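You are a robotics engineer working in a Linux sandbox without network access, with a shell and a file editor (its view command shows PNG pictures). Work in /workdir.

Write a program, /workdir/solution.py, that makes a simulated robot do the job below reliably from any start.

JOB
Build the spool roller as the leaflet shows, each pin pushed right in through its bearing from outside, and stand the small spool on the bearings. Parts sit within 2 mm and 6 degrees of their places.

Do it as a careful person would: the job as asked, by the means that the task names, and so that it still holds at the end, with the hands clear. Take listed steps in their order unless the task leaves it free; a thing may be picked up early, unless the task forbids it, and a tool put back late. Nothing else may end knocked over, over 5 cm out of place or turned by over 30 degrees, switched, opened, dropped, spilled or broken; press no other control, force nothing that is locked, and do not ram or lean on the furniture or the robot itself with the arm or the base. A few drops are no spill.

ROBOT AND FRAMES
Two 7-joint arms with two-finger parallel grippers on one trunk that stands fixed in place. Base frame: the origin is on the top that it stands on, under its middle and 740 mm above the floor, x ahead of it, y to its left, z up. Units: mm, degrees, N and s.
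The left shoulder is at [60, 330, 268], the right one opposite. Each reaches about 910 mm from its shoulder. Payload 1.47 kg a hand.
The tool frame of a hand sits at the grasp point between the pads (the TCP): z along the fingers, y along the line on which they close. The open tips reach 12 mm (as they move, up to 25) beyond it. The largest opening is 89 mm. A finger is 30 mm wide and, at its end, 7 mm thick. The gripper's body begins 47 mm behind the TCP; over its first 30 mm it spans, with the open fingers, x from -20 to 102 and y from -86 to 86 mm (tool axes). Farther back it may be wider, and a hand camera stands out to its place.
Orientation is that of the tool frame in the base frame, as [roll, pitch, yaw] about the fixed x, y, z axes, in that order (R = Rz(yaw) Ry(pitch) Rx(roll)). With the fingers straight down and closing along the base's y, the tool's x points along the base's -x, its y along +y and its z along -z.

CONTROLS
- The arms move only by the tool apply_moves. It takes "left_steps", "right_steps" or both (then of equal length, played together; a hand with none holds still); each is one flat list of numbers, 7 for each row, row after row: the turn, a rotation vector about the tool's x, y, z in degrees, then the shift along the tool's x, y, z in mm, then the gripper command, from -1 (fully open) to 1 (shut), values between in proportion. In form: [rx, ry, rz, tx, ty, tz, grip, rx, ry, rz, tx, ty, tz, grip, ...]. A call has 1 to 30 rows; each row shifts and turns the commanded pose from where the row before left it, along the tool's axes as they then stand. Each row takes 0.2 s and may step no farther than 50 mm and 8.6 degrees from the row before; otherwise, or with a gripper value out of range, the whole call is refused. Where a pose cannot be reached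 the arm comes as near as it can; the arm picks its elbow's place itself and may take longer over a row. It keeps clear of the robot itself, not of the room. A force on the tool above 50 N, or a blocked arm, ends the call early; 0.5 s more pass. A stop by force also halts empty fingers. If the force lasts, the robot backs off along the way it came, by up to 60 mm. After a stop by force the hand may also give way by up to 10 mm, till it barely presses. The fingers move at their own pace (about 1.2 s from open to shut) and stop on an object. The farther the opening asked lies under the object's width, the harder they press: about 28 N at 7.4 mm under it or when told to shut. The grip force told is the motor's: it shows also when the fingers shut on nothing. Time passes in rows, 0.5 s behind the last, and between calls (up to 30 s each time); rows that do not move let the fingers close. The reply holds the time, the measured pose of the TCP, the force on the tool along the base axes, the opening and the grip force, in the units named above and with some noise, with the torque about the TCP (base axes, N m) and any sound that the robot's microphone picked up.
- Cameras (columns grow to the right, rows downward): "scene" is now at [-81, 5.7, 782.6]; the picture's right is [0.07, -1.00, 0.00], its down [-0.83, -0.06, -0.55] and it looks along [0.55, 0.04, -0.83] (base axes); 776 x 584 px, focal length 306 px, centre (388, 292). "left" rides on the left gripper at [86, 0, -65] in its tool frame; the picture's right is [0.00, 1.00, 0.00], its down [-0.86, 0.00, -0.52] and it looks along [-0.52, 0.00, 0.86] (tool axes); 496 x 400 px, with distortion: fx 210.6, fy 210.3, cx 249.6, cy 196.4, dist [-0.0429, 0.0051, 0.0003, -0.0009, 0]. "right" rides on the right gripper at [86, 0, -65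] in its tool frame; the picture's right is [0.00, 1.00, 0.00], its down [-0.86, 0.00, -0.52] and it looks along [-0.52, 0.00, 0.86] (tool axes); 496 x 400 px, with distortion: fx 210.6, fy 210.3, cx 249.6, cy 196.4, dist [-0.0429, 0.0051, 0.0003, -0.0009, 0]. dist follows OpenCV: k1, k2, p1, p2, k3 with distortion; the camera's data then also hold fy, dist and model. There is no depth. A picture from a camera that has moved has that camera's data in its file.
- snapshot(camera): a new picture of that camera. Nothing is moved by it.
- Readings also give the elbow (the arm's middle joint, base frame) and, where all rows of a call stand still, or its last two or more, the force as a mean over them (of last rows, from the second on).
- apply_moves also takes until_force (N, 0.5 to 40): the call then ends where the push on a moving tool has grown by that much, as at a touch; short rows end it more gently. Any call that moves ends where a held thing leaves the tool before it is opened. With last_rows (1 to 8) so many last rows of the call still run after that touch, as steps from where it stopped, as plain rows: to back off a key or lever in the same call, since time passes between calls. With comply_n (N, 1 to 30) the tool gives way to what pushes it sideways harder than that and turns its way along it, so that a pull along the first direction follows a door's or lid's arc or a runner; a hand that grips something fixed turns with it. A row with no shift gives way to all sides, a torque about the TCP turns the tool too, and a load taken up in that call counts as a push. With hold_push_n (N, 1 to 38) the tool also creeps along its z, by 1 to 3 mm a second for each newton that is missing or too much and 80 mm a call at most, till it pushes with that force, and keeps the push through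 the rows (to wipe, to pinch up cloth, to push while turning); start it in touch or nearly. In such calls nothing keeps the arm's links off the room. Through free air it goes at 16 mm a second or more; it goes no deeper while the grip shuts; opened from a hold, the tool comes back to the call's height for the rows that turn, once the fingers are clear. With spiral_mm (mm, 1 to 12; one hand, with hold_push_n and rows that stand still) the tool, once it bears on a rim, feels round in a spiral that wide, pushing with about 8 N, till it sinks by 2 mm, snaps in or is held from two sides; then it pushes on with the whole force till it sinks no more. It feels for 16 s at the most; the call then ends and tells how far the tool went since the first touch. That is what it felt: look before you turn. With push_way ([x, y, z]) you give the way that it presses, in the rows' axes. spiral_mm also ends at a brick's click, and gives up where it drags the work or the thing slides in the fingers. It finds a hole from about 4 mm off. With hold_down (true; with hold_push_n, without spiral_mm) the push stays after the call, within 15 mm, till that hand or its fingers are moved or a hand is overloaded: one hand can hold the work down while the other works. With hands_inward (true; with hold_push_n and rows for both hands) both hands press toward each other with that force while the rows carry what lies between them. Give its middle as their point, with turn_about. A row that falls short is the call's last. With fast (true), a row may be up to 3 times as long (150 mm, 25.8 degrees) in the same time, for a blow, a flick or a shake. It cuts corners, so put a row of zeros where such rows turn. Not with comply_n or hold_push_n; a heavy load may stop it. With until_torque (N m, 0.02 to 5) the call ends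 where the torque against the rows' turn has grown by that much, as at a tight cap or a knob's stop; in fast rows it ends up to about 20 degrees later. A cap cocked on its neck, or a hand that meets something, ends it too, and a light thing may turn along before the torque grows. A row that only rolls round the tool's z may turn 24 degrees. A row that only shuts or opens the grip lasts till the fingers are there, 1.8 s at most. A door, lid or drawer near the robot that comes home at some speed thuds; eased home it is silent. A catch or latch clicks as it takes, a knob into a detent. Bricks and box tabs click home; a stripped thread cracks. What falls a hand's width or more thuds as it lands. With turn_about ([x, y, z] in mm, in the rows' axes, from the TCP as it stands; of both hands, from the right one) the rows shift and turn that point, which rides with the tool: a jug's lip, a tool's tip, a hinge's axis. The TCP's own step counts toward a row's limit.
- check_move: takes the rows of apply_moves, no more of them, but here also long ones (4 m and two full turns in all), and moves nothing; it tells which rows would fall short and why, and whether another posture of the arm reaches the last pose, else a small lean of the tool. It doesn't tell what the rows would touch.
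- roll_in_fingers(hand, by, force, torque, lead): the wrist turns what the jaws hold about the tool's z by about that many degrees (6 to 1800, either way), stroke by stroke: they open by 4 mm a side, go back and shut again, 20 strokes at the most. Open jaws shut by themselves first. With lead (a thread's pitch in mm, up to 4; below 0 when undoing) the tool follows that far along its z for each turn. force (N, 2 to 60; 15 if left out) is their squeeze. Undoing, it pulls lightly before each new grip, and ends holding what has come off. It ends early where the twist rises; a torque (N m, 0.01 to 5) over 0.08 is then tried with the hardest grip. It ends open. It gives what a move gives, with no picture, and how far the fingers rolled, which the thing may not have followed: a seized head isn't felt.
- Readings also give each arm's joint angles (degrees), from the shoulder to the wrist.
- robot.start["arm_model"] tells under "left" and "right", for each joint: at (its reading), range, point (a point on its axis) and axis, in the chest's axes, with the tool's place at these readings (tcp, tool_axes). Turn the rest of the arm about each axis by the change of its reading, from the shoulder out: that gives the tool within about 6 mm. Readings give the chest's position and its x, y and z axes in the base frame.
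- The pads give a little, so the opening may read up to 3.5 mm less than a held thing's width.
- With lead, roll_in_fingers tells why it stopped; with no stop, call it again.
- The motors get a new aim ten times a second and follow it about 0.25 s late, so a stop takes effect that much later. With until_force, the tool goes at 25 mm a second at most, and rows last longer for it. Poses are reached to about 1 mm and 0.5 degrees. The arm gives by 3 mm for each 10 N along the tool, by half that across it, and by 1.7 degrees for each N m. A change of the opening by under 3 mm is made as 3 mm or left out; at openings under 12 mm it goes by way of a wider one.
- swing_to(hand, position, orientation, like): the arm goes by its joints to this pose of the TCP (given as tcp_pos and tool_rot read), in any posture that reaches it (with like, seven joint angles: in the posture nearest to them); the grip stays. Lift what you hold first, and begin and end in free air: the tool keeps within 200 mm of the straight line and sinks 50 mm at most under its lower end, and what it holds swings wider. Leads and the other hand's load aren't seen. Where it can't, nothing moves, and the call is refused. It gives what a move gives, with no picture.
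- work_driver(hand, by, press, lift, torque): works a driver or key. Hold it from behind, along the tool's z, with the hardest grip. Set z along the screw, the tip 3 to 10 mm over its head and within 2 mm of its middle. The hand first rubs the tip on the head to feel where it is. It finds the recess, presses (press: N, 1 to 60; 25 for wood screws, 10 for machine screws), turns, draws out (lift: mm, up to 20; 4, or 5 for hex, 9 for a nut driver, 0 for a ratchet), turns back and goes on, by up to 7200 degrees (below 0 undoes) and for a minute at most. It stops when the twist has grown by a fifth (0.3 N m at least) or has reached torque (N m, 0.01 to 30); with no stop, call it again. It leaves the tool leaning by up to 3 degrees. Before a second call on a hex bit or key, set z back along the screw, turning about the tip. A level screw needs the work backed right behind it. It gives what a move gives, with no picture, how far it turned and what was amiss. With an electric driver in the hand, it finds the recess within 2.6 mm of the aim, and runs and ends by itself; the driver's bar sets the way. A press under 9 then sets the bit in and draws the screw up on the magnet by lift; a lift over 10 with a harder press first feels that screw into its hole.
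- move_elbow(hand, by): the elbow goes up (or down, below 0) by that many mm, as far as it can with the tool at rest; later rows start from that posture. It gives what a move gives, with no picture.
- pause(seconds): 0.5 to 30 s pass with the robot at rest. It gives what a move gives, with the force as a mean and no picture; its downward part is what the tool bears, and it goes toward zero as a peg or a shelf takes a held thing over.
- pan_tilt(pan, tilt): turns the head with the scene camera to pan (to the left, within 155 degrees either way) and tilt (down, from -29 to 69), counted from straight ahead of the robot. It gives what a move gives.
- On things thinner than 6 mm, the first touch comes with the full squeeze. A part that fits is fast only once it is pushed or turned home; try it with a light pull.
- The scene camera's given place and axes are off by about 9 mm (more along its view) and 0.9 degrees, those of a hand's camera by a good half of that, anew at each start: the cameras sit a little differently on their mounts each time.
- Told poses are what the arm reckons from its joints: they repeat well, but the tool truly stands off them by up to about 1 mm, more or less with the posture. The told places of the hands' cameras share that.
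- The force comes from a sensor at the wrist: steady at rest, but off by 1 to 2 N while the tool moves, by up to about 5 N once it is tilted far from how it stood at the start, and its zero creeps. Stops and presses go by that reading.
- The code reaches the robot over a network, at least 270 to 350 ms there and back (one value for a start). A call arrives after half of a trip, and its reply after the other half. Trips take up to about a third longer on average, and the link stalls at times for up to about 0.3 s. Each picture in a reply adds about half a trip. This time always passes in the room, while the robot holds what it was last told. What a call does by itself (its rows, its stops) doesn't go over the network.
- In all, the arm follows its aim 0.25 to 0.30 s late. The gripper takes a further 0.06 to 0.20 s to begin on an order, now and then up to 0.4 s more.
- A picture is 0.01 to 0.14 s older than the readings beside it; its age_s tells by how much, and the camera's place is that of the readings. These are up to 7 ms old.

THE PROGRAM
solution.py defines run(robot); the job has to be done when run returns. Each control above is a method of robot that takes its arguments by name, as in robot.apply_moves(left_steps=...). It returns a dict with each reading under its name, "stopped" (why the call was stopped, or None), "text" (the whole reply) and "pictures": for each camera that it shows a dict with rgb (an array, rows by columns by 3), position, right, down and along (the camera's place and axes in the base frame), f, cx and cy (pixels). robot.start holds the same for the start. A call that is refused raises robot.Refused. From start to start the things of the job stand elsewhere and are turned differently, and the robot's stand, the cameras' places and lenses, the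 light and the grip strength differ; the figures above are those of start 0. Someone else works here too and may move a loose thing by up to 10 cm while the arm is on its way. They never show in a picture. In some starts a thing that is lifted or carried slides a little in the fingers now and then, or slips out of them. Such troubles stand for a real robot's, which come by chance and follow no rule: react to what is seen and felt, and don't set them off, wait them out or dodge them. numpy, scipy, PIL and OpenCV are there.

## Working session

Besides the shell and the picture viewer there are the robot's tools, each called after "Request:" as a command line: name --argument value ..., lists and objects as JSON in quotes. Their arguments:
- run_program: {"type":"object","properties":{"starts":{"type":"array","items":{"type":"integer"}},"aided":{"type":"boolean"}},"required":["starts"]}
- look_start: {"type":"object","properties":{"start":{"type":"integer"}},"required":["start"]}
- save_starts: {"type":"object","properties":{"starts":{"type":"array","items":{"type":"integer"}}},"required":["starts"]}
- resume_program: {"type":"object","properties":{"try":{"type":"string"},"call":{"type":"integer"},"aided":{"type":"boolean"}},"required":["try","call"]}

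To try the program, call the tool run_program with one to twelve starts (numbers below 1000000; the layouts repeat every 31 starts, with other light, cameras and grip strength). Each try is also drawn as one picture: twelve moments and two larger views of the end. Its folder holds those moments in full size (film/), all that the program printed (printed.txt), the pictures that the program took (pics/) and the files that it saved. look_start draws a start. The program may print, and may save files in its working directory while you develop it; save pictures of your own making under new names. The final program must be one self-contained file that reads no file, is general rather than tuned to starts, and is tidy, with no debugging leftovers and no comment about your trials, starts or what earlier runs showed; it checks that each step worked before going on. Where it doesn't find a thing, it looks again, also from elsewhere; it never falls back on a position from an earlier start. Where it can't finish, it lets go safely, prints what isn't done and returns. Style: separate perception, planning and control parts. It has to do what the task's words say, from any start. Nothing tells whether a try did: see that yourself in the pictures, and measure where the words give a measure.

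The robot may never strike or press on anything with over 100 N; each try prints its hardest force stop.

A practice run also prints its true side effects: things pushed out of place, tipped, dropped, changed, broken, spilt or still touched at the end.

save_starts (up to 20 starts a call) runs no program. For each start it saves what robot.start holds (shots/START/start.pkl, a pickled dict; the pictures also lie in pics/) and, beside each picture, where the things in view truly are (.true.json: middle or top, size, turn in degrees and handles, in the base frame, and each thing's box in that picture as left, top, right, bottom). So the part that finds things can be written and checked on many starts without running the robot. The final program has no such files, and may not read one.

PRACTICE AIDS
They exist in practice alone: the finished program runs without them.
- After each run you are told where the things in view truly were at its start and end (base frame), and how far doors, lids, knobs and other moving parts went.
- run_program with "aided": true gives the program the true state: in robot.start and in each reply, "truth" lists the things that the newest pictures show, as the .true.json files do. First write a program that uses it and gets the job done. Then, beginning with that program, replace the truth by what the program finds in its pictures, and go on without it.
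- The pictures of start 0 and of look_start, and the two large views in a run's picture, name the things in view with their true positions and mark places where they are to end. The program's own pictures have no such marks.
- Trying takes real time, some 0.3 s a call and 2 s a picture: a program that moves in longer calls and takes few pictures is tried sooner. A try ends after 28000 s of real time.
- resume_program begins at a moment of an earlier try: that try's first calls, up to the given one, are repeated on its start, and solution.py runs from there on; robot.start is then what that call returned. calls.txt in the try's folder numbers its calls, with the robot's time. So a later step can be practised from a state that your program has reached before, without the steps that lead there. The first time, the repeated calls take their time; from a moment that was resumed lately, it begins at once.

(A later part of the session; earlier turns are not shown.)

View /workdir/pics/m.png

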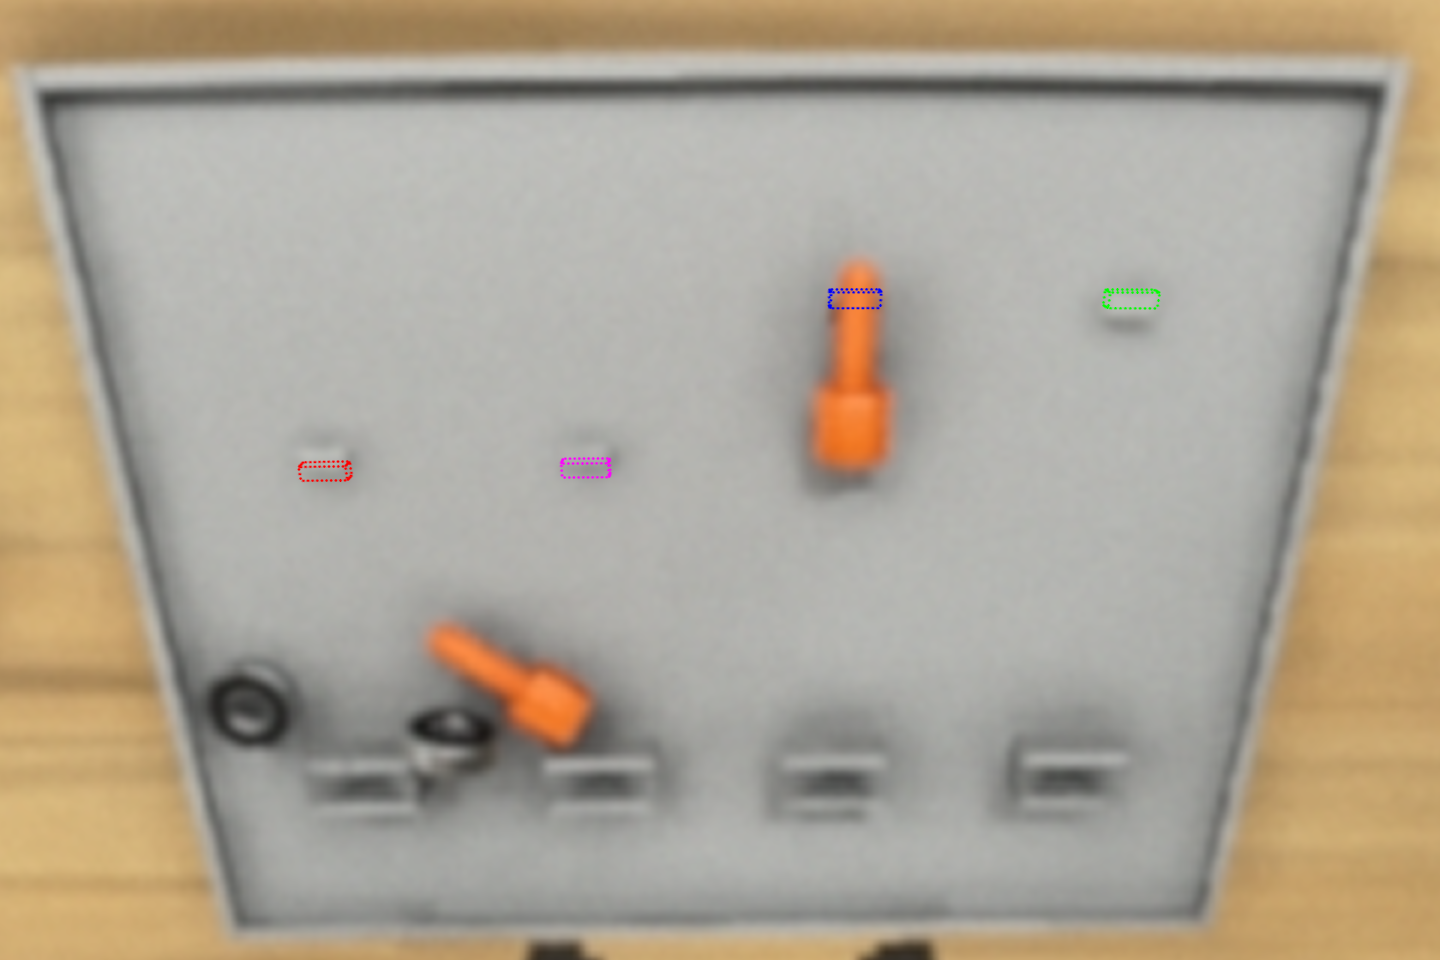

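```bash
cd /workdir; grep -h -E "\] (held spool|spool down|spool [0-9N]|SPOOL_KIND)" runs/030_*/log.txt runs/028_*/printed.txt | grep -v -E "\] spool 0\.[0-9]+ \[ *[0-9]{3}" | cut -c1-120 | sort -k2,3 | head -70; grep -h "bearing in" runs/030_*/log.txt | cut -c1-90 | head -12; grep -h "teal in slot" runs/030_*/log.txt | awk '{print $NF}' | sort | uniq -c | tr '\n' ' '
```

```text
   [p49] SPOOL_KIND 0.68 0.89 [630.99 260.55  74.35  -0.16  -0.11  69.97]
   [p47] SPOOL_KIND 0.70 0.84 [483.47 302.93  74.7   -0.12  -0.19 120.44]
   [p48] SPOOL_KIND 0.72 0.89 [658.57 258.72  74.78  -0.09  -0.    21.35]
   [p52] SPOOL_KIND 0.72 0.85 [450.95 265.75  74.73  -0.02  -0.06 119.02]
   [p48] SPOOL_KIND 0.73 0.89 [503.26 297.9   74.84  -0.11  -0.04  61.34]
   [p53] SPOOL_KIND 0.73 0.89 [452.88 357.22  74.92  -0.12  -0.09  88.67]
   [p54] SPOOL_KIND 0.73 0.89 [452.95 357.49  74.75  -0.11  -0.11  88.74]
   [p47] SPOOL_KIND 0.74 0.90 [658.7  258.96  75.01  -0.13  -0.01  21.41]
   [p48] SPOOL_KIND 0.74 0.89 [631.36 261.03  74.55  -0.15  -0.07  69.95]
   [p51] SPOOL_KIND 0.74 0.90 [638.39 263.97  74.1   -0.03  -0.03  28.19]
   [p53] SPOOL_KIND 0.76 0.88 [637.4  253.72  75.03   0.08   0.05  58.78]
   [p46] SPOOL_KIND 0.78 0.90 [632.61 303.69  75.05  -0.     0.01  52.7 ]
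   [p50] SPOOL_KIND 0.78 0.89 [490.98 304.64  74.8    0.04   0.05 100.17]
   [p52] SPOOL_KIND 0.79 0.85 [637.27 253.86  75.23   0.09   0.04  58.83]
   [p52] SPOOL_KIND 0.79 0.90 [638.68 264.2   74.12   0.     0.    28.17]
   [p50] SPOOL_KIND 0.81 0.92 [607.35 244.28  75.33  -0.02   0.01  31.15]
   [p47] held spool 0.83 [-0.35 -0.15  1.52 -0.15 -0.   -0.07]
   [p48] held spool 0.72 [-0.1   1.2   1.64  0.1  -0.    0.12]
   [p49] held spool 0.80 [ 0.24  0.09  1.33  0.06  0.   -0.14]
   [p49] held spool 0.81 [ 0.56 -0.16  1.64  0.04  0.   -0.07]
   [p50] held spool 0.70 [ 0.71  0.26  1.97  0.03  0.   -0.07]
   [p51] held spool 0.78 [-0.15 -0.14  1.14  0.02  0.   -0.04]
   [p51] held spool 0.87 [ 0.15  0.25  1.36 -0.03 -0.   -0.04]
   [p53] held spool 0.85 [-0.03 -0.37  1.46  0.06  0.   -0.1 ]
   [p53] held spool 0.87 [ 0.53  0.05  1.53 -0.02  0.   -0.09]
   [p54] held spool 0.87 [ 0.46 -0.1   0.94 -0.05 -0.   -0.02]
   [p55] held spool 0.88 [ 0.13  0.11  1.36  0.07 -0.   -0.08]
   [p55] spool 0.32 0.96 [ 0.21 -0.26  0.08 -0.21  0.1   0.33]
   [p50] spool 0.36 0.91 [ 0.04  0.07 -0.14 -0.27 -0.04  0.44]
   [p54] spool 0.67 0.93 [-0.11 -0.96 -0.67  0.39 -0.22 -0.28]
   [p54] spool 0.71 0.95 [ 0.11  0.08 -0.26  0.06  0.01 -0.36]
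   [p49] spool 0.82 0.88 [ 0.   -0.41  0.36  0.42 -0.12 -0.17]
   [p50] spool 0.85 0.93 [-0.16 -0.79 -0.    0.26 -0.02 -0.01]
   [p52] spool 0.88 0.97 [-0.17 -0.6  -0.15  0.77 -0.11 -0.37]
   [p52] spool 0.91 0.95 [-0.29 -0.48 -0.07 -0.11 -0.26 -0.06]
   [p48] spool 1.09 0.89 [-0.09 -0.42  0.32 -0.16 -0.05  0.47]
   [p56] spool 1.10 0.94 [-0.04 -0.15  0.26  0.2  -0.06  0.03]
   [p51] spool 1.71 0.86 [-0.2  -0.63  0.05  0.44  0.13  0.06]
   [p47] spool down [ 0.06  0.37 -0.72 -0.12  0.15 -0.39] [-0.1 -0.3 -2.1]
   [p48] spool down [ 0.12 -0.57 -0.81  0.01 -0.08 -0.16] [-0.3 -0.6 -2.4]
   [p49] spool down [-0.07 -0.06 -0.23 -0.03  0.03 -0.01] [ 0.4  0.5 -1.8]
   [p49] spool down [-0.13  0.09 -0.86 -0.15  0.22  0.3 ] [-0.2  0.2 -2.9]
   [p50] spool down [-0.4   0.07  0.32  0.26 -0.28 -0.09] [-1.  -0.1 -2.4]
   [p51] spool down [ 0.2  -0.03 -0.31 -0.08 -0.03 -0.22] [ 0.7  0.1 -3.1]
   [p51] spool down [ 0.28 -0.07 -0.19  0.21 -0.26  0.05] [ 0.1  0.3 -2. ]
   [p53] spool down [ 0.18  0.72 -0.18  0.31 -0.42  0.02] [-0.2  0.2 -2.1]
   [p53] spool down [-0.14 -0.26 -0.31  0.18  0.01  0.24] [-1.1 -0.3 -2.9]
   [p54] spool down [ 0.13  0.63 -0.25 -0.11 -0.19 -0.07] [ 0.2 -0.2 -1.9]
   [p55] spool down [-0.12  0.3  -0.06  0.04 -0.06  0.11] [-0.1  0.4 -3. ]
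   [p8] bearing in 0 [ 0.28  0.36 -6.12  0.11 -0.22  0.07]
   [p13] bearing in 0 [-0.15  0.59 -6.22  0.06  0.25 -0.04]
   [p19] bearing in 0 [-0.33  0.39 -6.29 -0.18 -0.43 -0.13]
   [p24] bearing in 0 [ 0.4  -0.19 -5.97  0.06  0.1  -0.18]
   [p9] bearing in 0 [-0.08  0.14 -5.89  0.01 -0.07 -0.15]
   [p14] bearing in 0 [-0.35 -0.54 -5.53 -0.03  0.08 -0.24]
   [p19] bearing in 0 [-0.35  0.39 -5.79  0.15 -0.03  0.17]
   [p25] bearing in 0 [-0.4   0.17 -5.7  -0.03 -0.39 -0.41]
   [p9] bearing in 0 [-0.22 -0.83 -6.57  0.23  0.07 -0.17]
   [p17] bearing in 0 [ 0.09 -0.38 -6.51  0.02  0.28 -0.02]
   [p22] bearing in 0 [-0.23 -0.15 -6.6  -0.06  0.12  0.35]
   [p28] bearing in 0 [-0.32 -0.57 -6.13 -0.06 -0.14  0.09]
    225 0.00      30 0.01      21 0.02      17 0.03       6 0.04       5 0.05       6 0.06       1 0.07       1 0.08       1 0.10       2 0.93       2 0.97       1 0.98       5 0.99     161 1.00 
```

```bash
cd /workdir && wc -l src/*.py && cat src/a_geometry.py src/b_models.py src/c_picture.py
```

```text
  158 src/a_geometry.py
  122 src/b_models.py
  186 src/c_picture.py
  298 src/d_find.py
  269 src/e_plan.py
  192 src/f_control.py
  431 src/g_job.py
 1656 total
"""Builds the spool roller: four bearings into the forks, four pins through them, the spool on top.

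Parts of this file: geometry, part models, perception, planning, control, the job.
Lengths are mm, angles degrees, forces N; a pose is a 4 x 4 matrix in the robot's base frame.
"""
import itertools
from contextlib import contextmanager
from functools import cached_property

import cv2
import numpy as np
from numpy.linalg import inv, norm
from scipy.spatial.transform import Rotation


# ======================================================================================
# Geometry
# ======================================================================================

def frame(position=(0, 0, 0), rotation=None):
    pose = np.eye(4)
    pose[:3, 3] = position
    if rotation is not None:
        pose[:3, :3] = rotation
    return pose


def shift(x=0.0, y=0.0, z=0.0):
    return frame((x, y, z))


def turn(axis, angle):
    return frame(rotation=Rotation.from_euler(axis, angle, degrees=True).as_matrix())


def twist(six):
    """The pose given by a shift and a rotation vector."""
    return frame(six[:3], Rotation.from_rotvec(six[3:], degrees=True).as_matrix())


def rotation_vector(pose):
    return Rotation.from_matrix(pose[:3, :3]).as_rotvec(degrees=True)


def upright(x, y, yaw, z=0.0):
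    return shift(x, y, z) @ turn('z', yaw)


def heading(pose):
    return float(np.degrees(np.arctan2(pose[1, 0], pose[0, 0])))


def wrap(angle, period=360.0):
    return (angle + period / 2) % period - period / 2


def moved(pose, points):
    return np.asarray(points, float) @ pose[:3, :3].T + pose[:3, 3]


def apart(a, b):
    """How far two poses stand from each other."""
    return float(norm(a[:3, 3] - b[:3, 3]))


def unit(vectors):
    return vectors / np.maximum(norm(vectors, axis=-1, keepdims=True), 1e-9)


FINGERS_DOWN = turn('x', 180)


class Shape:
    """A union of convex solids, with the edges by which it is recognised in a picture."""

    def __init__(self):
        self.normals, self.offsets, self.first_plane = np.zeros((0, 3)), np.zeros(0), []
        self.edges, self.corners = np.zeros((0, 4, 3)), []

    def loft(self, a, b, edges='abs'):
        """Adds the solid between two rings; edges picks those of ring a, ring b and the sides."""
        middle = (a.mean(0) + b.mean(0)) / 2
        next_a, next_b = np.roll(a, -1, 0), np.roll(b, -1, 0)

        def outward(normal, point):
            return unit(normal) * np.sign(((point - middle) * normal).sum(-1, keepdims=True))

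        sides = outward(np.cross(next_b - a, b - next_a), (a + b) / 2)
        cap_a = outward(np.cross(a - a.mean(0), next_a - a.mean(0)).sum(0), a[0])
        cap_b = outward(np.cross(b - b.mean(0), next_b - b.mean(0)).sum(0), b[0])
        self.first_plane.append(len(self.normals))
        self.normals = np.vstack([self.normals, cap_a, cap_b, sides])
        self.offsets = np.r_[self.offsets, cap_a @ a[0], cap_b @ b[0], (sides * a).sum(1)]
        self.corners.append(np.vstack([a, b]))
        kinds = {'a': (a, next_a, cap_a, sides), 'b': (b, next_b, cap_b, sides),
                 's': (a, b, np.roll(sides, 1, 0), sides)}
        for kind in edges:
            self.edges = np.vstack([self.edges, np.stack(np.broadcast_arrays(*kinds[kind]), 1)])
        return self

    def prism(self, outline, axis, start, end, edges='abs', mirror=(1, 1, 1)):
        return self.loft(ring(outline, axis, start) * mirror, ring(outline, axis, end) * mirror, edges)

    def box(self, xs, ys, zs, edges='abs'):
        return self.prism(rectangle(xs, ys), 2, zs[0], zs[1], edges)

    def mark(self, loop, normal):
        """Adds a closed line on a face, such as the rim of a hole."""
        line = np.broadcast_arrays(loop, np.roll(loop, -1, 0), np.array(normal, float), np.zeros(3))
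        self.edges = np.vstack([self.edges, np.stack(line, 1)])
        return self

    def hides(self, eye, points):
        """Which points the shape hides from the eye."""
        rate = (points - eye) @ self.normals.T
        reach = (self.offsets - 0.12 - self.normals @ eye) / np.where(abs(rate) < 1e-9, 1e-9, rate)
        enter = np.maximum.reduceat(np.where(rate < 0, reach, -1e9), self.first_plane, axis=1)
        leave = np.minimum.reduceat(np.where(rate >= 0, reach, 1e9), self.first_plane, axis=1)
        return ((enter < leave) & (enter < 1) & (leave > 0)).any(1)

    def edge_points(self, eye, spacing, outline_only=False):
        """Points on the edges that the eye sees, and the edges' directions there."""
        a, b, face0, face1 = self.edges.transpose(1, 0, 2)
        front0, front1 = ((eye - a) * face0).sum(1) > 0, ((eye - a) * face1).sum(1) > 0
        crease = front0 & front1 & ((face0 * face1).sum(1) < 0.8)
        used = np.flatnonzero((front0 != front1) | crease)
        counts = np.maximum(1, np.round(norm(b - a, axis=1)[used] / spacing)).astype(int)
        index = np.repeat(used, counts)
        share = np.concatenate([[]] + [(np.arange(n) + 0.5) / n for n in counts])
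        points = a[index] + share[:, None] * (b - a)[index]
        outward = (face0 + face1)[index]
        if outline_only:
            sight = unit(points - eye)
            aside = unit(outward - sight * (outward * sight).sum(1, keepdims=True))
            seen = ~self.hides(eye, eye + 3 * (points + 0.5 * aside - eye))
        else:
            seen = ~self.hides(eye, points + 0.25 * outward)
        return points[seen], unit(b - a)[index][seen]


def arc(x, y, radius, start, end, count):
    angles = np.radians(np.linspace(start, end, count))
    return list(zip(x + radius * np.cos(angles), y + radius * np.sin(angles)))


def circle(x, y, radius, count, phase=0.0):
    return arc(x, y, radius, phase, phase + 360 - 360 / count, count)


def rectangle(xs, ys):
    return [(xs[0], ys[0]), (xs[1], ys[0]), (xs[1], ys[1]), (xs[0], ys[1])]


def ring(outline, axis, level):
    """A flat outline set at a level along an axis."""
    return np.insert(np.array(outline, float), axis, level, axis=1)


# ======================================================================================
# Part models
# ======================================================================================
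# Roller base: origin on the table under its middle, x along its length, y along the pins.
FORK_X, SLOT_Y, FORK_FACE_Y = 40.0, 21.0, 33.0
CHEEK_TOP, AXLE_Z, TAB_TOP = 33.8, 26.0, 44.0
FORKS = list(itertools.product((-1, 1), (-1, 1)))
# Bearing: origin in its middle, y along its axis.
BEARING_RADIUS, BEARING_WIDTH, BEARING_REST_Z = 11.0, 7.0, 21.0
# Pin: origin on its axis where head and shaft meet, x toward the tip.
HEAD_LENGTH, HEAD_WIDTH, SHAFT_LENGTH, PIN_REST_Z = 14.0, 15.0, 24.0, 11.5
# Spool: origin in its middle, y along its axis.
SPOOL_RADIUS, SPOOL_WIDTH, SPOOL_REST_Z = 70.0, 46.0, 75.5
SPOOL_SEATED_Z = AXLE_Z + np.sqrt((SPOOL_RADIUS + BEARING_RADIUS) ** 2 - FORK_X ** 2)
# Parts tray: origin on the table under its middle, x along the rows, y toward the bearings' pockets.
TRAY_FLOOR, TRAY_RIM = 4.0, 9.0
POCKETS = [shift(x, 50, BEARING_REST_Z) for x in (84, 28, -28, -84)]
# Gripper, in the tool frame.
FULL_OPENING, FINGER_HALF_WIDTH = 89.0, 15.0
CAMERA_MOUNT = frame((86, 0, -65), Rotation.from_euler('xyz', (-31.15, 0, 90), degrees=True).as_matrix())


def base_shape():
    plate = [point for k, (sx, sy) in enumerate(((1, 1), (-1, 1), (-1, -1), (1, -1)))
             for point in arc(sx * 62.8, sy * 30.8, 12.2, 90 * k, 90 * k + 90, 6)]
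    shape = Shape().prism(plate, 2, 6.2, 7.0, 'b')
    cheek = ([(27.2, 7), (52.85, 7)] + arc(48.85, CHEEK_TOP - 4, 4, 0, 90, 5)
             + arc(31.2, CHEEK_TOP - 4, 4, 90, 180, 5))
    for sx, sy in FORKS:
        mirror = (sx, sy, 1)
        shape.prism(cheek, 1, 9, 17, mirror=mirror).prism(cheek, 1, 25.1, 32.9, mirror=mirror)
        shape.prism(rectangle((27.2, 52.85), (7, 22.9)), 1, 16.5, 25.6, 's', mirror)
    tab = [(24.6, 7), (31.05, 7), (31.05, TAB_TOP), (28.8, TAB_TOP), (24.6, 36.2)]
    for sy in (-1, 1):
        shape.prism(tab, 0, -12, 12, mirror=(1, sy, 1))
    return shape


def bearing_shape():
    shape = Shape().prism(circle(0, 0, BEARING_RADIUS, 32), 1, -BEARING_WIDTH / 2, BEARING_WIDTH / 2)
    for side, seal_rim in itertools.product((-1, 1), (6.0, 9.6)):
        shape.mark(ring(circle(0, 0, seal_rim, 24), 1, side * BEARING_WIDTH / 2), (0, side, 0))
    return shape


def pocketed_bearing_shape():
    shape = bearing_shape()
    for side in (-1, 1):
        shape.box((-13, 13), (side * 4, side * 7), (TRAY_FLOOR - BEARING_REST_Z, -3.3), 'b')
        shape.box((side * 11.5, side * 14.5), (-4, 4), (TRAY_FLOOR - BEARING_REST_Z, -3.3), 'b')
    return shape


def pin_shape():
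    shaft = circle(0, 0, 3.8, 24)
    shape = Shape().prism(circle(0, 0, 8.0, 8, 22.5), 0, 0.2 - HEAD_LENGTH, 0)
    shape.prism(shaft, 0, -0.5, SHAFT_LENGTH - 2.35, 'bs')
    return shape.loft(ring(shaft, 0, SHAFT_LENGTH - 2.35), ring(circle(0, 0, 2, 24), 0, SHAFT_LENGTH), 'bs')


def spool_shape():
    shape = Shape().prism(circle(0, 0, 58.4, 48), 1, -18.7, 18.7)
    for side in (-1, 1):
        shape.prism(circle(0, 0, SPOOL_RADIUS, 60), 1, side * 19, side * SPOOL_WIDTH / 2)
    return shape


def tray_shape():
    shape = Shape().box((-130, 130), (-100, 100), (0, TRAY_FLOOR), '')
    for side in (-1, 1):
        shape.box((-130, 130), (side * 96, side * 100), (0, TRAY_RIM), 'ab')
        shape.box((side * 126, side * 130), (-100, 100), (0, TRAY_RIM), 'ab')
    return shape.mark(ring(rectangle((-125.8, 125.8), (-95.8, 95.8)), 2, TRAY_FLOOR), (0, 0, 1))


def leaflet_shape():
    shape = Shape().prism([(-96.5, 0), (-92, 0), (55, 263), (52, 265)], 0, -210, 210)
    shape.box((-210, 210), (-94, 96.5), (0, 2), 'b')
    for x in (-140, 140):
        shape.prism([(-93, 0), (96, 0), (15, 235)], 0, x - 1, x + 1, '')
    return shape


def tip_reach(opening):
    """How far the finger tips reach beyond the TCP; they swing on links as they open."""
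    return -31.3 + float(np.sqrt(54.85 ** 2 - (opening / 2 - 8.9) ** 2))


def finger_shape(opening):
    inner, tip, shape = opening / 2 + 0.2, tip_reach(opening), Shape()
    for side in (-1, 1):
        shape.box((-14.75, 14.75), (side * inner, side * (inner + 7)), (tip - 32, tip), 'bs')
        shape.box((-7.8, 7.8), (side * (inner + 6), side * (inner + 13.6)), (tip - 32, tip - 10.4), 'bs')
    return shape


def gripper_screen(opening, margin):
    """All of the gripper that stands in its own camera's view, grown by a margin."""
    inner, tip, shape = opening / 2 - margin, tip_reach(opening) + margin, Shape()
    for side in (-1, 1):
        shape.box((-15 - margin, 15 + margin), (side * inner, side * (inner + 7 + 2 * margin)), (-60, tip))
        shape.box((-8 - margin, 8 + margin), (side * inner, side * (inner + 14 + 2 * margin)), (-60, tip - 10))
    links = [(side * (inner + out), z) for side, order in ((1, 1), (-1, -1))
             for out, z in ((20, tip - 38), (50, -44), (50, -62))[::order]]
    return shape.prism(links, 0, -16, 16).box((-40, 40), (-52, 52), (-62, -43))


BASE, BEARING, PIN, SPOOL = base_shape(), bearing_shape(), pin_shape(), spool_shape()
TRAY, LEAFLET, POCKETED_BEARING = tray_shape(), leaflet_shape(), pocketed_bearing_shape()
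PIN_HALO = Shape().box((-HEAD_LENGTH - 4, SHAFT_LENGTH + 4), (-12, 12), (-10, 10))


def bearing_seat(fork):
    """A bearing's place in a fork, in the base's frame."""
    return shift(fork[0] * FORK_X, fork[1] * SLOT_Y, AXLE_Z)


def pin_seat(fork):
    """A pin's place in a fork, in the base's frame."""
    return upright(fork[0] * FORK_X, fork[1] * FORK_FACE_Y, -90 * fork[1], AXLE_Z)


# ======================================================================================
# Perception: pictures and model fitting
# ======================================================================================

WOOD_TINT = (0.15, 0.32)


def before_camera(corners, near=15.0):
    """The corners of that part of a convex solid which lies in front of the camera."""
    if corners[:, 2].min() > near:
        return corners
    front, behind = corners[corners[:, 2] > near][:, None], corners[corners[:, 2] <= near]
    cuts = front + (behind - front) * (front[..., 2:] - near) / (front[..., 2:] - behind[:, 2:])
    return np.vstack([front[:, 0], cuts.reshape(-1, 3)])


class Picture:
    """A picture with its camera's pose; of a hand camera also with the tool's pose and opening."""

    def __init__(self, data, tool=None, opening=None, mount=None, load=None):
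        self.rgb, self.tool, self.opening, self.load = data['rgb'], tool, opening, load
        self.smooth = cv2.GaussianBlur(self.rgb.astype(np.float32), (0, 0), 0.6)
        self.size = np.array(self.rgb.shape[1::-1])
        self.focal = np.array([data['f'], data.get('fy', data['f'])])
        self.centre = np.array([data['cx'], data['cy']]) - 0.5
        self.lens = np.array(data.get('dist', np.zeros(5)), float)
        if tool is None:
            self.pose = frame(data['position'], np.array([data['right'], data['down'], data['along']]).T)
        else:
            self.pose = tool @ mount

    def pixels(self, points):
        """Where points given in the camera's frame show."""
        x, y = np.moveaxis(points[..., :2] / np.maximum(points[..., 2:], 1.0), -1, 0)
        k1, k2, p1, p2, k3 = self.lens
        r2 = x * x + y * y
        near = np.minimum(r2, 4.0)
        gain = 1 + near * (k1 + near * (k2 + near * k3))
        bent = np.stack([x * gain + 2 * p1 * x * y + p2 * (r2 + 2 * x * x),
                         y * gain + 2 * p2 * x * y + p1 * (r2 + 2 * y * y)], -1)
        return np.clip(bent * self.focal + self.centre, -5000, 5000)

    def project(self, points):
        return self.pixels(moved(inv(self.pose), points))

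    def on_level(self, pixels, z):
        """The points at height z that show at these pixels."""
        flat = ((np.asarray(pixels, float) - self.centre) / self.focal).reshape(-1, 1, 2)
        flat = cv2.undistortPoints(flat, np.eye(3), self.lens).reshape(-1, 2)
        rays = np.c_[flat, np.ones(len(flat))] @ self.pose[:3, :3].T
        return self.pose[:3, 3] + rays * ((z - self.pose[2, 3]) / np.minimum(rays[:, 2:], -1e-3))

    def holds(self, pixels, border=4):
        return ((pixels >= border) & (pixels < self.size - 1 - border)).all(-1)

    def sample(self, image, pixels, smooth=cv2.INTER_LINEAR):
        return cv2.remap(image, pixels.astype(np.float32), None, smooth, borderMode=cv2.BORDER_REPLICATE)

    def silhouette(self, shape, pose):
        mask, view = np.zeros(self.rgb.shape[:2], np.uint8), inv(self.pose) @ pose
        solids = [before_camera(moved(view, solid)) for solid in shape.corners]
        corners = np.round(self.pixels(np.vstack(solids)) * 8).astype(np.int32)
        for solid in np.split(corners, np.cumsum([len(solid) for solid in solids[:-1]], dtype=int)):
            if len(solid):
                cv2.fillConvexPoly(mask, cv2.convexHull(solid), 1, shift=3)
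        return mask.view(bool)

    def screens(self, margin=1.5):
        """What of the hand and its load stands in the view, as (shape, pose) pairs."""
        if self.tool is None:
            return []
        load = [] if self.load is None else [(self.load[0], self.tool @ self.load[1])]
        return [(gripper_screen(self.opening, margin), self.tool)] + load

    def free_of(self, screens=()):
        """The pixels that neither the hand nor these (shape, pose) pairs cover."""
        mask = np.ones(self.rgb.shape[:2], bool)
        for screen in self.screens() + list(screens):
            mask &= ~self.silhouette(*screen)
        return mask

    @cached_property
    def colours(self):
        """Masks of the colours that matter, judged against the table's wood to undo a colour cast."""
        red, green, blue = np.moveaxis(np.log(self.smooth + 8), 2, 0)
        redness, yellowness, light = red - green, green - blue, self.smooth.max(2)
        wood = (redness > -0.02) & (redness < 0.3) & (yellowness > 0.18) & (yellowness < 0.6) & (light > 70)
        glaring = (light > 215) & (redness > 0.17) & (redness > 0.7 * yellowness)
        orange = ((redness > 0.34) | glaring) & (yellowness > 0.18) & (light > 65)
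        if wood.sum() > 2000:
            redness = redness + np.clip(WOOD_TINT[0] - np.median(redness[wood]), -0.05, 0.05)
            yellowness = yellowness + np.clip(WOOD_TINT[1] - np.median(yellowness[wood]), -0.05, 0.05)
            light = light / np.median(light[wood])
        else:
            light = light / 180
        return {'teal': (redness < -0.28) & (abs(yellowness) < 0.35),
                'orange': orange,
                'purple': (yellowness < -0.35) & (redness > 0.1) & (blue > red),
                'grey': (yellowness < 0.085) & (yellowness > -0.3) & (abs(redness) < 0.2) & (light > 0.3),
                'cream': (yellowness >= 0.085) & (yellowness <= 0.2) & (abs(redness) < 0.2) & (light > 0.3),
                'black': (light < 0.36) & (redness > -0.25),
                'wood': (abs(redness - 0.14) < 0.18) & (yellowness > 0.2) & (light > 0.3) & ~orange}

    def mask(self, names):
        return np.any([self.colours[name] for name in names.split()], 0)

    def find_edges(self, pixels, normals, reach):
        """Along each normal, the offset to the likeliest edge, and that edge's strength."""
        offsets = np.arange(-reach - 1, reach + 1.01, 0.5)
        lines = pixels[:, None] + offsets[None, :, None] * normals[:, None]
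        along = normals[:, None, ::-1] * (-1, 1)
        profile = sum(self.sample(self.smooth, lines + k * along, cv2.INTER_CUBIC) for k in (-1, 0, 1)) / 3
        slope, offsets = norm(profile[:, 2:] - profile[:, :-2], axis=2), offsets[1:-1]
        peak = (slope[:, 1:-1] >= slope[:, 2:]) & (slope[:, 1:-1] > slope[:, :-2])
        merit = peak * np.sqrt(slope[:, 1:-1]) * np.exp(-(offsets[1:-1] / reach) ** 2)
        rows, best = np.arange(len(pixels)), merit.argmax(1) + 1
        before, top, after = slope[rows, best - 1], slope[rows, best], slope[rows, best + 1]
        fine = 0.25 * (before - after) / np.minimum(before - 2 * top + after, -1e-6)
        return offsets[best] + fine, top * (merit.max(1) > 0)


class Sighting:
    """A shape in a picture; place gives its pose in the camera's frame from the fitted values."""

    def __init__(self, picture, shape, place, screens=(), spacing=1.0, outline_only=False):
        self.picture, self.shape, self.place = picture, shape, place
        self.screens, self.spacing, self.outline_only = screens, spacing, outline_only
        self.expected, self.support = 0, 0.0

    def match(self, values, reach):
        """Pairs the shape's visible edge points with edges of the picture."""
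        picture, pose = self.picture, self.place(values)
        points, ways = self.shape.edge_points(inv(pose)[:3, 3], self.spacing, self.outline_only)
        pixels = picture.pixels(moved(pose, points))
        normals = unit(picture.pixels(moved(pose, points + 0.1 * ways)) - pixels)[:, ::-1] * (1, -1)
        seen = picture.holds(pixels)
        for screen, screen_pose in self.screens:
            camera = inv(screen_pose) @ picture.pose
            seen &= ~screen.hides(camera[:3, 3], moved(camera @ pose, points))
        self.points, self.normals, self.expected = points[seen], normals[seen], int(seen.sum())
        self.targets, self.weights = pixels[seen], np.zeros(self.expected)
        if self.expected:
            offsets, strength = picture.find_edges(self.targets, self.normals, reach)
            self.targets = self.targets + offsets[:, None] * self.normals
            self.weights = np.minimum(strength / 20, 1) * (strength > 4)

    def misfit(self, values):
        pixels = self.picture.pixels(moved(self.place(values), self.points))
        return ((pixels - self.targets) * self.normals).sum(1)


def fit_edges(sightings, spread, reaches):
    """The values, around zero with the given spread, that lay the shapes on the pictures' edges."""
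    spread = np.array(spread, float)
    free, values = np.flatnonzero(spread), np.zeros(len(spread))
    prior = 0.5 / spread[free] ** 2

    def misfit(at):
        return np.concatenate([sighting.misfit(at) for sighting in sightings])

    for reach in reaches:
        for sighting in sightings:
            sighting.match(values, reach)
        weights, error = np.concatenate([s.weights for s in sightings]), misfit(values)
        slopes = np.stack([misfit(values + 0.01 * np.eye(len(values))[k]) - error for k in free], 1) / 0.01
        step = np.zeros(len(free))
        for _ in range(10):
            trust = weights / (1 + ((error + slopes @ step) / max(0.35, reach / 4)) ** 2) ** 1.5
            step = -np.linalg.solve(slopes.T @ (slopes * trust[:, None]) + np.diag(prior),
                                    slopes.T @ (trust * error) + prior * values[free])
        values[free] += step
    for sighting in sightings:
        on_edge = (abs(sighting.misfit(values)) < 0.8) & (sighting.weights > 0)
        sighting.support = on_edge.sum() / max(sighting.expected, 1)
    return values


def fit_pose(picture, shape, guess, spread, reaches, screens=None, spacing=1.0):
    """A shape's pose near a guess, and the share of its edges that the picture bears out."""
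    start = inv(picture.pose) @ guess
    sighting = Sighting(picture, shape, lambda v: start @ twist(v),
                        picture.screens() if screens is None else screens, spacing)
    pose = guess @ twist(fit_edges([sighting], spread, reaches))
    return pose, (sighting.support if sighting.expected >= 25 else 0.0)
```

```bash
cd /workdir && cat src/d_find.py
```

```text
# ======================================================================================
# Perception: finding the things
# ======================================================================================

class Overlay:
    """Rates how well a shape's silhouette covers one mask and is surrounded by another."""

    def __init__(self, picture, shape, inside, outside):
        self.picture, self.shape = picture, shape
        self.weights = inside.astype(np.float32) - (outside & ~inside)

    def sums(self, pose):
        """Weight and area of the silhouette, and of a band around it."""
        body = self.picture.silhouette(self.shape, pose).view(np.uint8)
        left, top, width, height = cv2.boundingRect(body)
        band = max(2, round(np.sqrt(width * height) / 18))
        window = np.s_[max(top - band, 0):top + height + band, max(left - band, 0):left + width + band]
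        body, weights = body[window], self.weights[window]
        around = cv2.dilate(body, np.ones((2 * band + 1,) * 2, np.uint8)) - body
        known = abs(weights)
        return [float((values * area).sum()) for area in (body, around) for values in (weights, known)]

    def score(self, pose):
        body, _, around, _ = self.sums(pose)
        return body - 1.5 * around

    def match(self, pose):
        """1 where the silhouette is filled and stands out all round, 0 where it doesn't stand out."""
        body, body_area, around, around_area = self.sums(pose)
        return (body / (body_area + 10) - around / (around_area + 10)) / 2

    def slide(self, pose, step, radius):
        """Slides and turns the shape on the table, in ever finer steps, to where it scores best."""
        best, finest = self.score(pose), step / 12
        for _ in range(60):
            centre, angle = shift(*pose[:3, 3]), np.degrees(step / radius)
            tried = [shift(step * x, step * y) @ pose for x, y in ((1, 0), (-1, 0), (0, 1), (0, -1))]
            tried += [centre @ turn('z', way * angle) @ inv(centre) @ pose for way in (1, -1)]
            scores = [self.score(other) for other in tried]
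            if max(scores) > best:
                best, pose = max(scores), tried[int(np.argmax(scores))]
            elif step > finest:
                step /= 2
            else:
                break
        return pose

    def search(self, seeds, step, radius, keep):
        """The best pose that grows out of the likeliest seeds, or None."""
        seeds = sorted(seeds, key=self.match, reverse=True)[:keep]
        return max((self.slide(seed, step, radius) for seed in seeds), key=self.match, default=None)


def spots(picture, mask, z, pitch):
    """Places on a grid over the table, at height z, that show inside a mask."""
    xs, ys = np.meshgrid(np.arange(0, 900, pitch), np.arange(-700, 700, pitch))
    points = np.c_[xs.ravel(), ys.ravel(), np.full(xs.size, z)]
    pixels = picture.project(points).round().astype(int)
    shown = picture.holds(pixels, 0) & (moved(inv(picture.pose), points)[:, 2] > 20)
    return points[shown][mask[pixels[shown, 1], pixels[shown, 0]], :2]


def blobs(mask, least):
    """The middle pixel of each patch of a mask that is large enough."""
    _, _, stats, middles = cv2.connectedComponentsWithStats(mask.view(np.uint8))
    return middles[1:][stats[1:, cv2.CC_STAT_AREA] >= least]


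def table_top(picture):
    """The part of a picture that the table's wood spans."""
    wood = cv2.morphologyEx(picture.colours['wood'].view(np.uint8), cv2.MORPH_OPEN, np.ones((15, 15), np.uint8))
    if not wood.any():
        return wood.view(bool)
    return cv2.fillConvexPoly(wood, cv2.convexHull(cv2.findNonZero(wood)), 1).view(bool)


class Kind:
    """How a large thing on the table is told: its shape and size, its colours, and those around it."""

    def __init__(self, shape, radius, own, around, marker=None, z=0.0, period=180):
        self.shape, self.radius, self.z, self.period = shape, radius, z, period
        self.own, self.around, self.marker = own, around, marker or own

    def overlay(self, picture, free):
        return Overlay(picture, self.shape, picture.mask(self.own) & free, picture.mask(self.around) & free)

    def search(self, picture, free):
        """Looks all over the free part of a picture; gives a rough pose and how well it matches."""
        overlay, marks = self.overlay(picture, free), picture.mask(self.marker) & free & table_top(picture)
        seeds = [upright(x, y, yaw, self.z) for x, y in spots(picture, marks, 1.5 * self.z + 5, self.radius / 5)
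                 for yaw in range(0, self.period, 20)]
        pose = overlay.search(seeds, self.radius / 6, self.radius, 12)
        return pose, (0.0 if pose is None else overlay.match(pose))

    def measure(self, picture, rough, screens=()):
        """The exact pose near a rough one, or None where the picture doesn't bear it out."""
        overlay = self.overlay(picture, picture.free_of(screens))
        rough = upright(*rough[:2, 3], heading(rough), self.z)
        slid = overlay.slide(rough, self.radius / 8, self.radius)
        fits = [fit_pose(picture, self.shape, seed, (5, 5, 1, 0.3, 0.3, 3), (5, 3, 2, 2, 1.5),
                         picture.screens() + list(screens), self.radius / 50)
                for seed in [rough, slid] + [slid @ shift(x, y) for x, y in circle(0, 0, 3.5, 6)]]
        pose, support = max(fits, key=lambda fit: fit[1])
        LOG(self, support, overlay.match(pose), pose)
        return pose if support > 0.55 and overlay.match(pose) > 0.5 else None

    def locate(self, picture, near, screens=()):
        """The exact pose, looked for near the last one and then all over the picture; or None."""
        pose = None if near is None else self.measure(picture, near, screens)
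        if pose is None:
            rough, match = self.search(picture, picture.free_of(screens))
            pose = self.measure(picture, rough, screens) if match > 0.5 else None
        if pose is not None and near is not None and abs(wrap(heading(pose) - heading(near))) > self.period / 2:
            pose = pose @ turn('z', 180)
        return pose


BASE_KIND = Kind(BASE, 75, 'teal', 'wood cream grey')
TRAY_KIND = Kind(TRAY, 150, 'grey orange black', 'wood cream', marker='grey')
SPOOL_KIND = Kind(SPOOL, 60, 'purple black', 'wood cream grey', marker='purple', z=SPOOL_REST_Z)
LEAFLET_KIND = Kind(LEAFLET, 220, 'grey cream black teal purple', 'wood', period=360)


def camera_mount(picture):
    """Where a hand's camera truly sits, told by its view of the fingers; None if they don't show well."""
    fingers = Sighting(picture, finger_shape(picture.opening), lambda v: inv(twist(v) @ CAMERA_MOUNT),
                       outline_only=True)
    values = fit_edges([fingers], (6, 6, 6, 0.6, 0.6, 0.6), (20, 16, 12, 8, 5, 3, 2, 1.5))
    LOG('mount', fingers.support, values)
    return twist(values) @ CAMERA_MOUNT if fingers.support > 0.75 else None


def table_outline(picture):
    """The table's outline in the base frame, from the wood that shows near the robot."""
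    wood = cv2.morphologyEx(picture.colours['wood'].view(np.uint8), cv2.MORPH_OPEN, np.ones((9, 9), np.uint8))
    places = picture.on_level(np.argwhere(wood)[::5, ::-1], 0)[:, :2] if wood.any() else np.zeros((0, 2))
    places = places[norm(places, axis=1) < 1000]
    return cv2.convexHull(places.astype(np.float32))[:, 0] if len(places) > 100 else None


def pins_side_down(picture, tray):
    """The tray's pose, turned so that the pins lie on its -y side."""
    orange = np.argwhere(picture.colours['orange'] & picture.silhouette(TRAY, tray))[:, ::-1]
    side = moved(inv(tray), picture.on_level(orange, PIN_REST_Z))[:, 1].mean() if len(orange) else 0
    return tray @ turn('z', 180) if side > 0 else tray


def pocketed_bearings(picture, tray):
    """The bearings that stand in the tray's pockets, told by their black seals."""
    light, found = picture.smooth.mean(2), []
    for pocket in POCKETS:
        pose = tray @ pocket
        face = np.sign((inv(pose) @ picture.pose)[1, 3]) * BEARING_WIDTH / 2
        seal = ring(arc(0, 0, 7.8, 15, 165, 11), 1, face)
        shifts = np.array(list(itertools.product(range(-3, 4), range(-3, 4), [0])))
        dark = picture.sample(light, picture.project(moved(pose, seal + shifts[:, None]))).mean(1).min()
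        floor = ring(circle(0, 0, 27, 16), 2, TRAY_FLOOR - BEARING_REST_Z)
        share = dark / np.median(picture.sample(light, picture.project(moved(pose, floor[None]))))
        LOG('pocket', share)
        if share < 0.46:
            found.append(pose)
    return found


def measure_pocketed_bearing(picture, rough):
    """A bearing's exact pose across its pocket, seen along the row; or None."""
    fits = [fit_pose(picture, POCKETED_BEARING, rough @ shift(y=y), (1, 2, 0, 0, 0, 1), (3, 2, 1.5), spacing=0.7)
            for y in np.arange(-4.5, 5, 1.5)]
    pose, support = max(fits, key=lambda fit: fit[1])
    LOG('bearing', support, inv(rough) @ pose)
    return rough @ shift(y=(inv(rough) @ pose)[1, 3]) if support > 0.5 else None


def loose_pins(picture, bench):
    """The pins that lie about in a picture."""
    free = picture.free_of(bench.screens())
    orange = picture.colours['orange'] & free
    overlay, found = Overlay(picture, PIN, orange, ~orange & free), []
    for pixel in blobs(orange, 20):
        z = bench.floor_at(picture.on_level(pixel, PIN_REST_Z)[0]) + HEAD_WIDTH / 2
        place = picture.on_level(pixel, z)
        if bench.inside_table(place)[0] > -30:
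            pose = overlay.search([upright(*place[0, :2], yaw, z) for yaw in range(0, 360, 20)], 2, 19, 4)
            LOG('pin', overlay.match(pose), pose)
            if overlay.match(pose) > 0.55:
                found.append(pose)
    return found


def measure_pin(picture, rough, bench):
    """The exact pose of the pin that lies near a rough one; or None."""
    near = [pin for pin in loose_pins(picture, bench) if apart(pin, rough) < 15]
    if not near:
        return None
    pose, support = fit_pose(picture, PIN, near[0], (2, 2, 0, 0, 0, 3), (3, 2, 1.5), spacing=0.7)
    LOG('pin fit', support, pose)
    return pose if support > 0.5 else None


def measure_held_pin(picture, held):
    """The pin's pose in the tool frame; or None."""
    pose, support = fit_pose(picture, PIN, picture.tool @ held, (2, 0.3, 2, 0, 5, 1), (5, 3, 2, 1.5),
                             [(gripper_screen(picture.opening, 0.3), picture.tool)], 0.7)
    LOG('held pin', support, inv(picture.tool @ held) @ pose)
    return inv(picture.tool) @ pose if support > 0.5 else None


def has_bearing(picture, base, fork):
    """Whether a steel rim shows in a fork's slot."""
    rim = np.vstack([ring(arc(0, 0, BEARING_RADIUS, 60, 120, 9), 1, y) for y in (-1.5, 0, 1.5)])
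    pixels = picture.project(moved(base @ bearing_seat(fork), rim[None]))
    share = picture.sample(picture.mask('teal black').astype(np.float32), pixels).mean()
    LOG('teal in slot', fork, share)
    return share < 0.5


def pin_standout(picture, base, fork):
    """How far a fork's pin has still to go, or None where there is no pin."""
    seat, orange = base @ pin_seat(fork), picture.colours['orange'].astype(np.float32)
    along = np.arange(0, 45, 0.25)
    lines = np.array([[(-x, y, HEAD_WIDTH / 2) for x in along] for y in (-2, 0, 2)])
    shown = picture.sample(orange, picture.project(moved(seat, lines))).mean(0) > 0.5
    if shown.sum() < 4 * 8:
        return None
    rough = seat @ shift(HEAD_LENGTH - along[shown].max())
    pose, support = fit_pose(picture, PIN, rough, (1, 0.3, 0.3, 8, 1, 1), (2, 1.5, 1.5),
                             picture.screens() + [(BASE, base)], 0.7)
    LOG('standout', fork, along[shown].max() - HEAD_LENGTH, support, inv(seat) @ pose)
    return float(-(inv(seat) @ (pose if support > 0.5 else rough))[0, 3])


class Bench:
    """What is known of the things on the table; a pose is None until the thing has been seen."""

    KINDS = {'leaflet': LEAFLET_KIND, 'base': BASE_KIND, 'spool': SPOOL_KIND, 'tray': TRAY_KIND}

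    def __init__(self):
        self.leaflet = self.base = self.spool = self.spool_tray = self.tray = self.outline = None
        self.bearings = set()    # the forks that have their bearing
        self.pins = {}           # for each fork with a pin, how far that has still to go

    def missing(self):
        return [name for name in self.KINDS if getattr(self, name) is None]

    def survey(self, picture, names):
        """Looks for the named things in a picture of the scene camera."""
        free = picture.free_of()
        for name, kind in self.KINDS.items():
            if name in names:
                pose, match = kind.search(picture, free)
                LOG(name, match, pose)
                if match > 0.5:
                    setattr(self, name, pins_side_down(picture, pose) if name == 'tray' else pose)
            if getattr(self, name) is not None:
                free &= ~picture.silhouette(kind.shape, getattr(self, name))
        if self.spool is not None and self.spool_tray is None:
            self.spool_tray = shift(z=-self.spool[2, 3]) @ self.spool
        if self.outline is None:
            self.outline = table_outline(picture)

    def correct(self, error):
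        """Takes out the shift by which the scene camera is off."""
        for name in ('leaflet', 'spool', 'spool_tray', 'tray'):
            setattr(self, name, shift(*error) @ getattr(self, name))
        if self.outline is not None:
            self.outline = self.outline + np.float32(error)

    def see_base(self, picture):
        """Measures the base in a hand's picture; tells how far it is from where it was thought, or None."""
        base = BASE_KIND.locate(picture, self.base, [(LEAFLET, self.leaflet), (SPOOL, self.spool)])
        if base is None:
            return None
        surprise, self.base = apart(base, self.base) + abs(wrap(heading(base) - heading(self.base))), base
        return surprise

    def see_forks(self, picture):
        """Reads the forks' state off a picture from above, with the base's +y side taken to the left."""
        if abs(heading(self.base)) > 90:
            self.base = self.base @ turn('z', 180)
        self.bearings = {fork for fork in FORKS if has_bearing(picture, self.base, fork)}
        standouts = {fork: pin_standout(picture, self.base, fork) for fork in FORKS}
        self.pins = {fork: standout for fork, standout in standouts.items() if standout is not None}

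    def screens(self):
        """The large things and the fitted pins, as (shape, pose) pairs."""
        pins = [(PIN_HALO, self.base @ pin_seat(fork) @ shift(-standout)) for fork, standout in self.pins.items()]
        return pins + [(LEAFLET, self.leaflet), (SPOOL, self.spool)]

    def floor_at(self, place):
        """The height of what a small part at this place lies on."""
        inside = (abs(moved(inv(self.tray), place)[:2]) < (126, 96)).all()
        return TRAY_FLOOR if inside else 0.0

    def inside_table(self, places):
        """How far places lie inside the table's edge."""
        if self.outline is None:
            return np.full(len(places), 1000.0)
        return np.array([cv2.pointPolygonTest(self.outline, (float(x), float(y)), True) for x, y in places[:, :2]])
```

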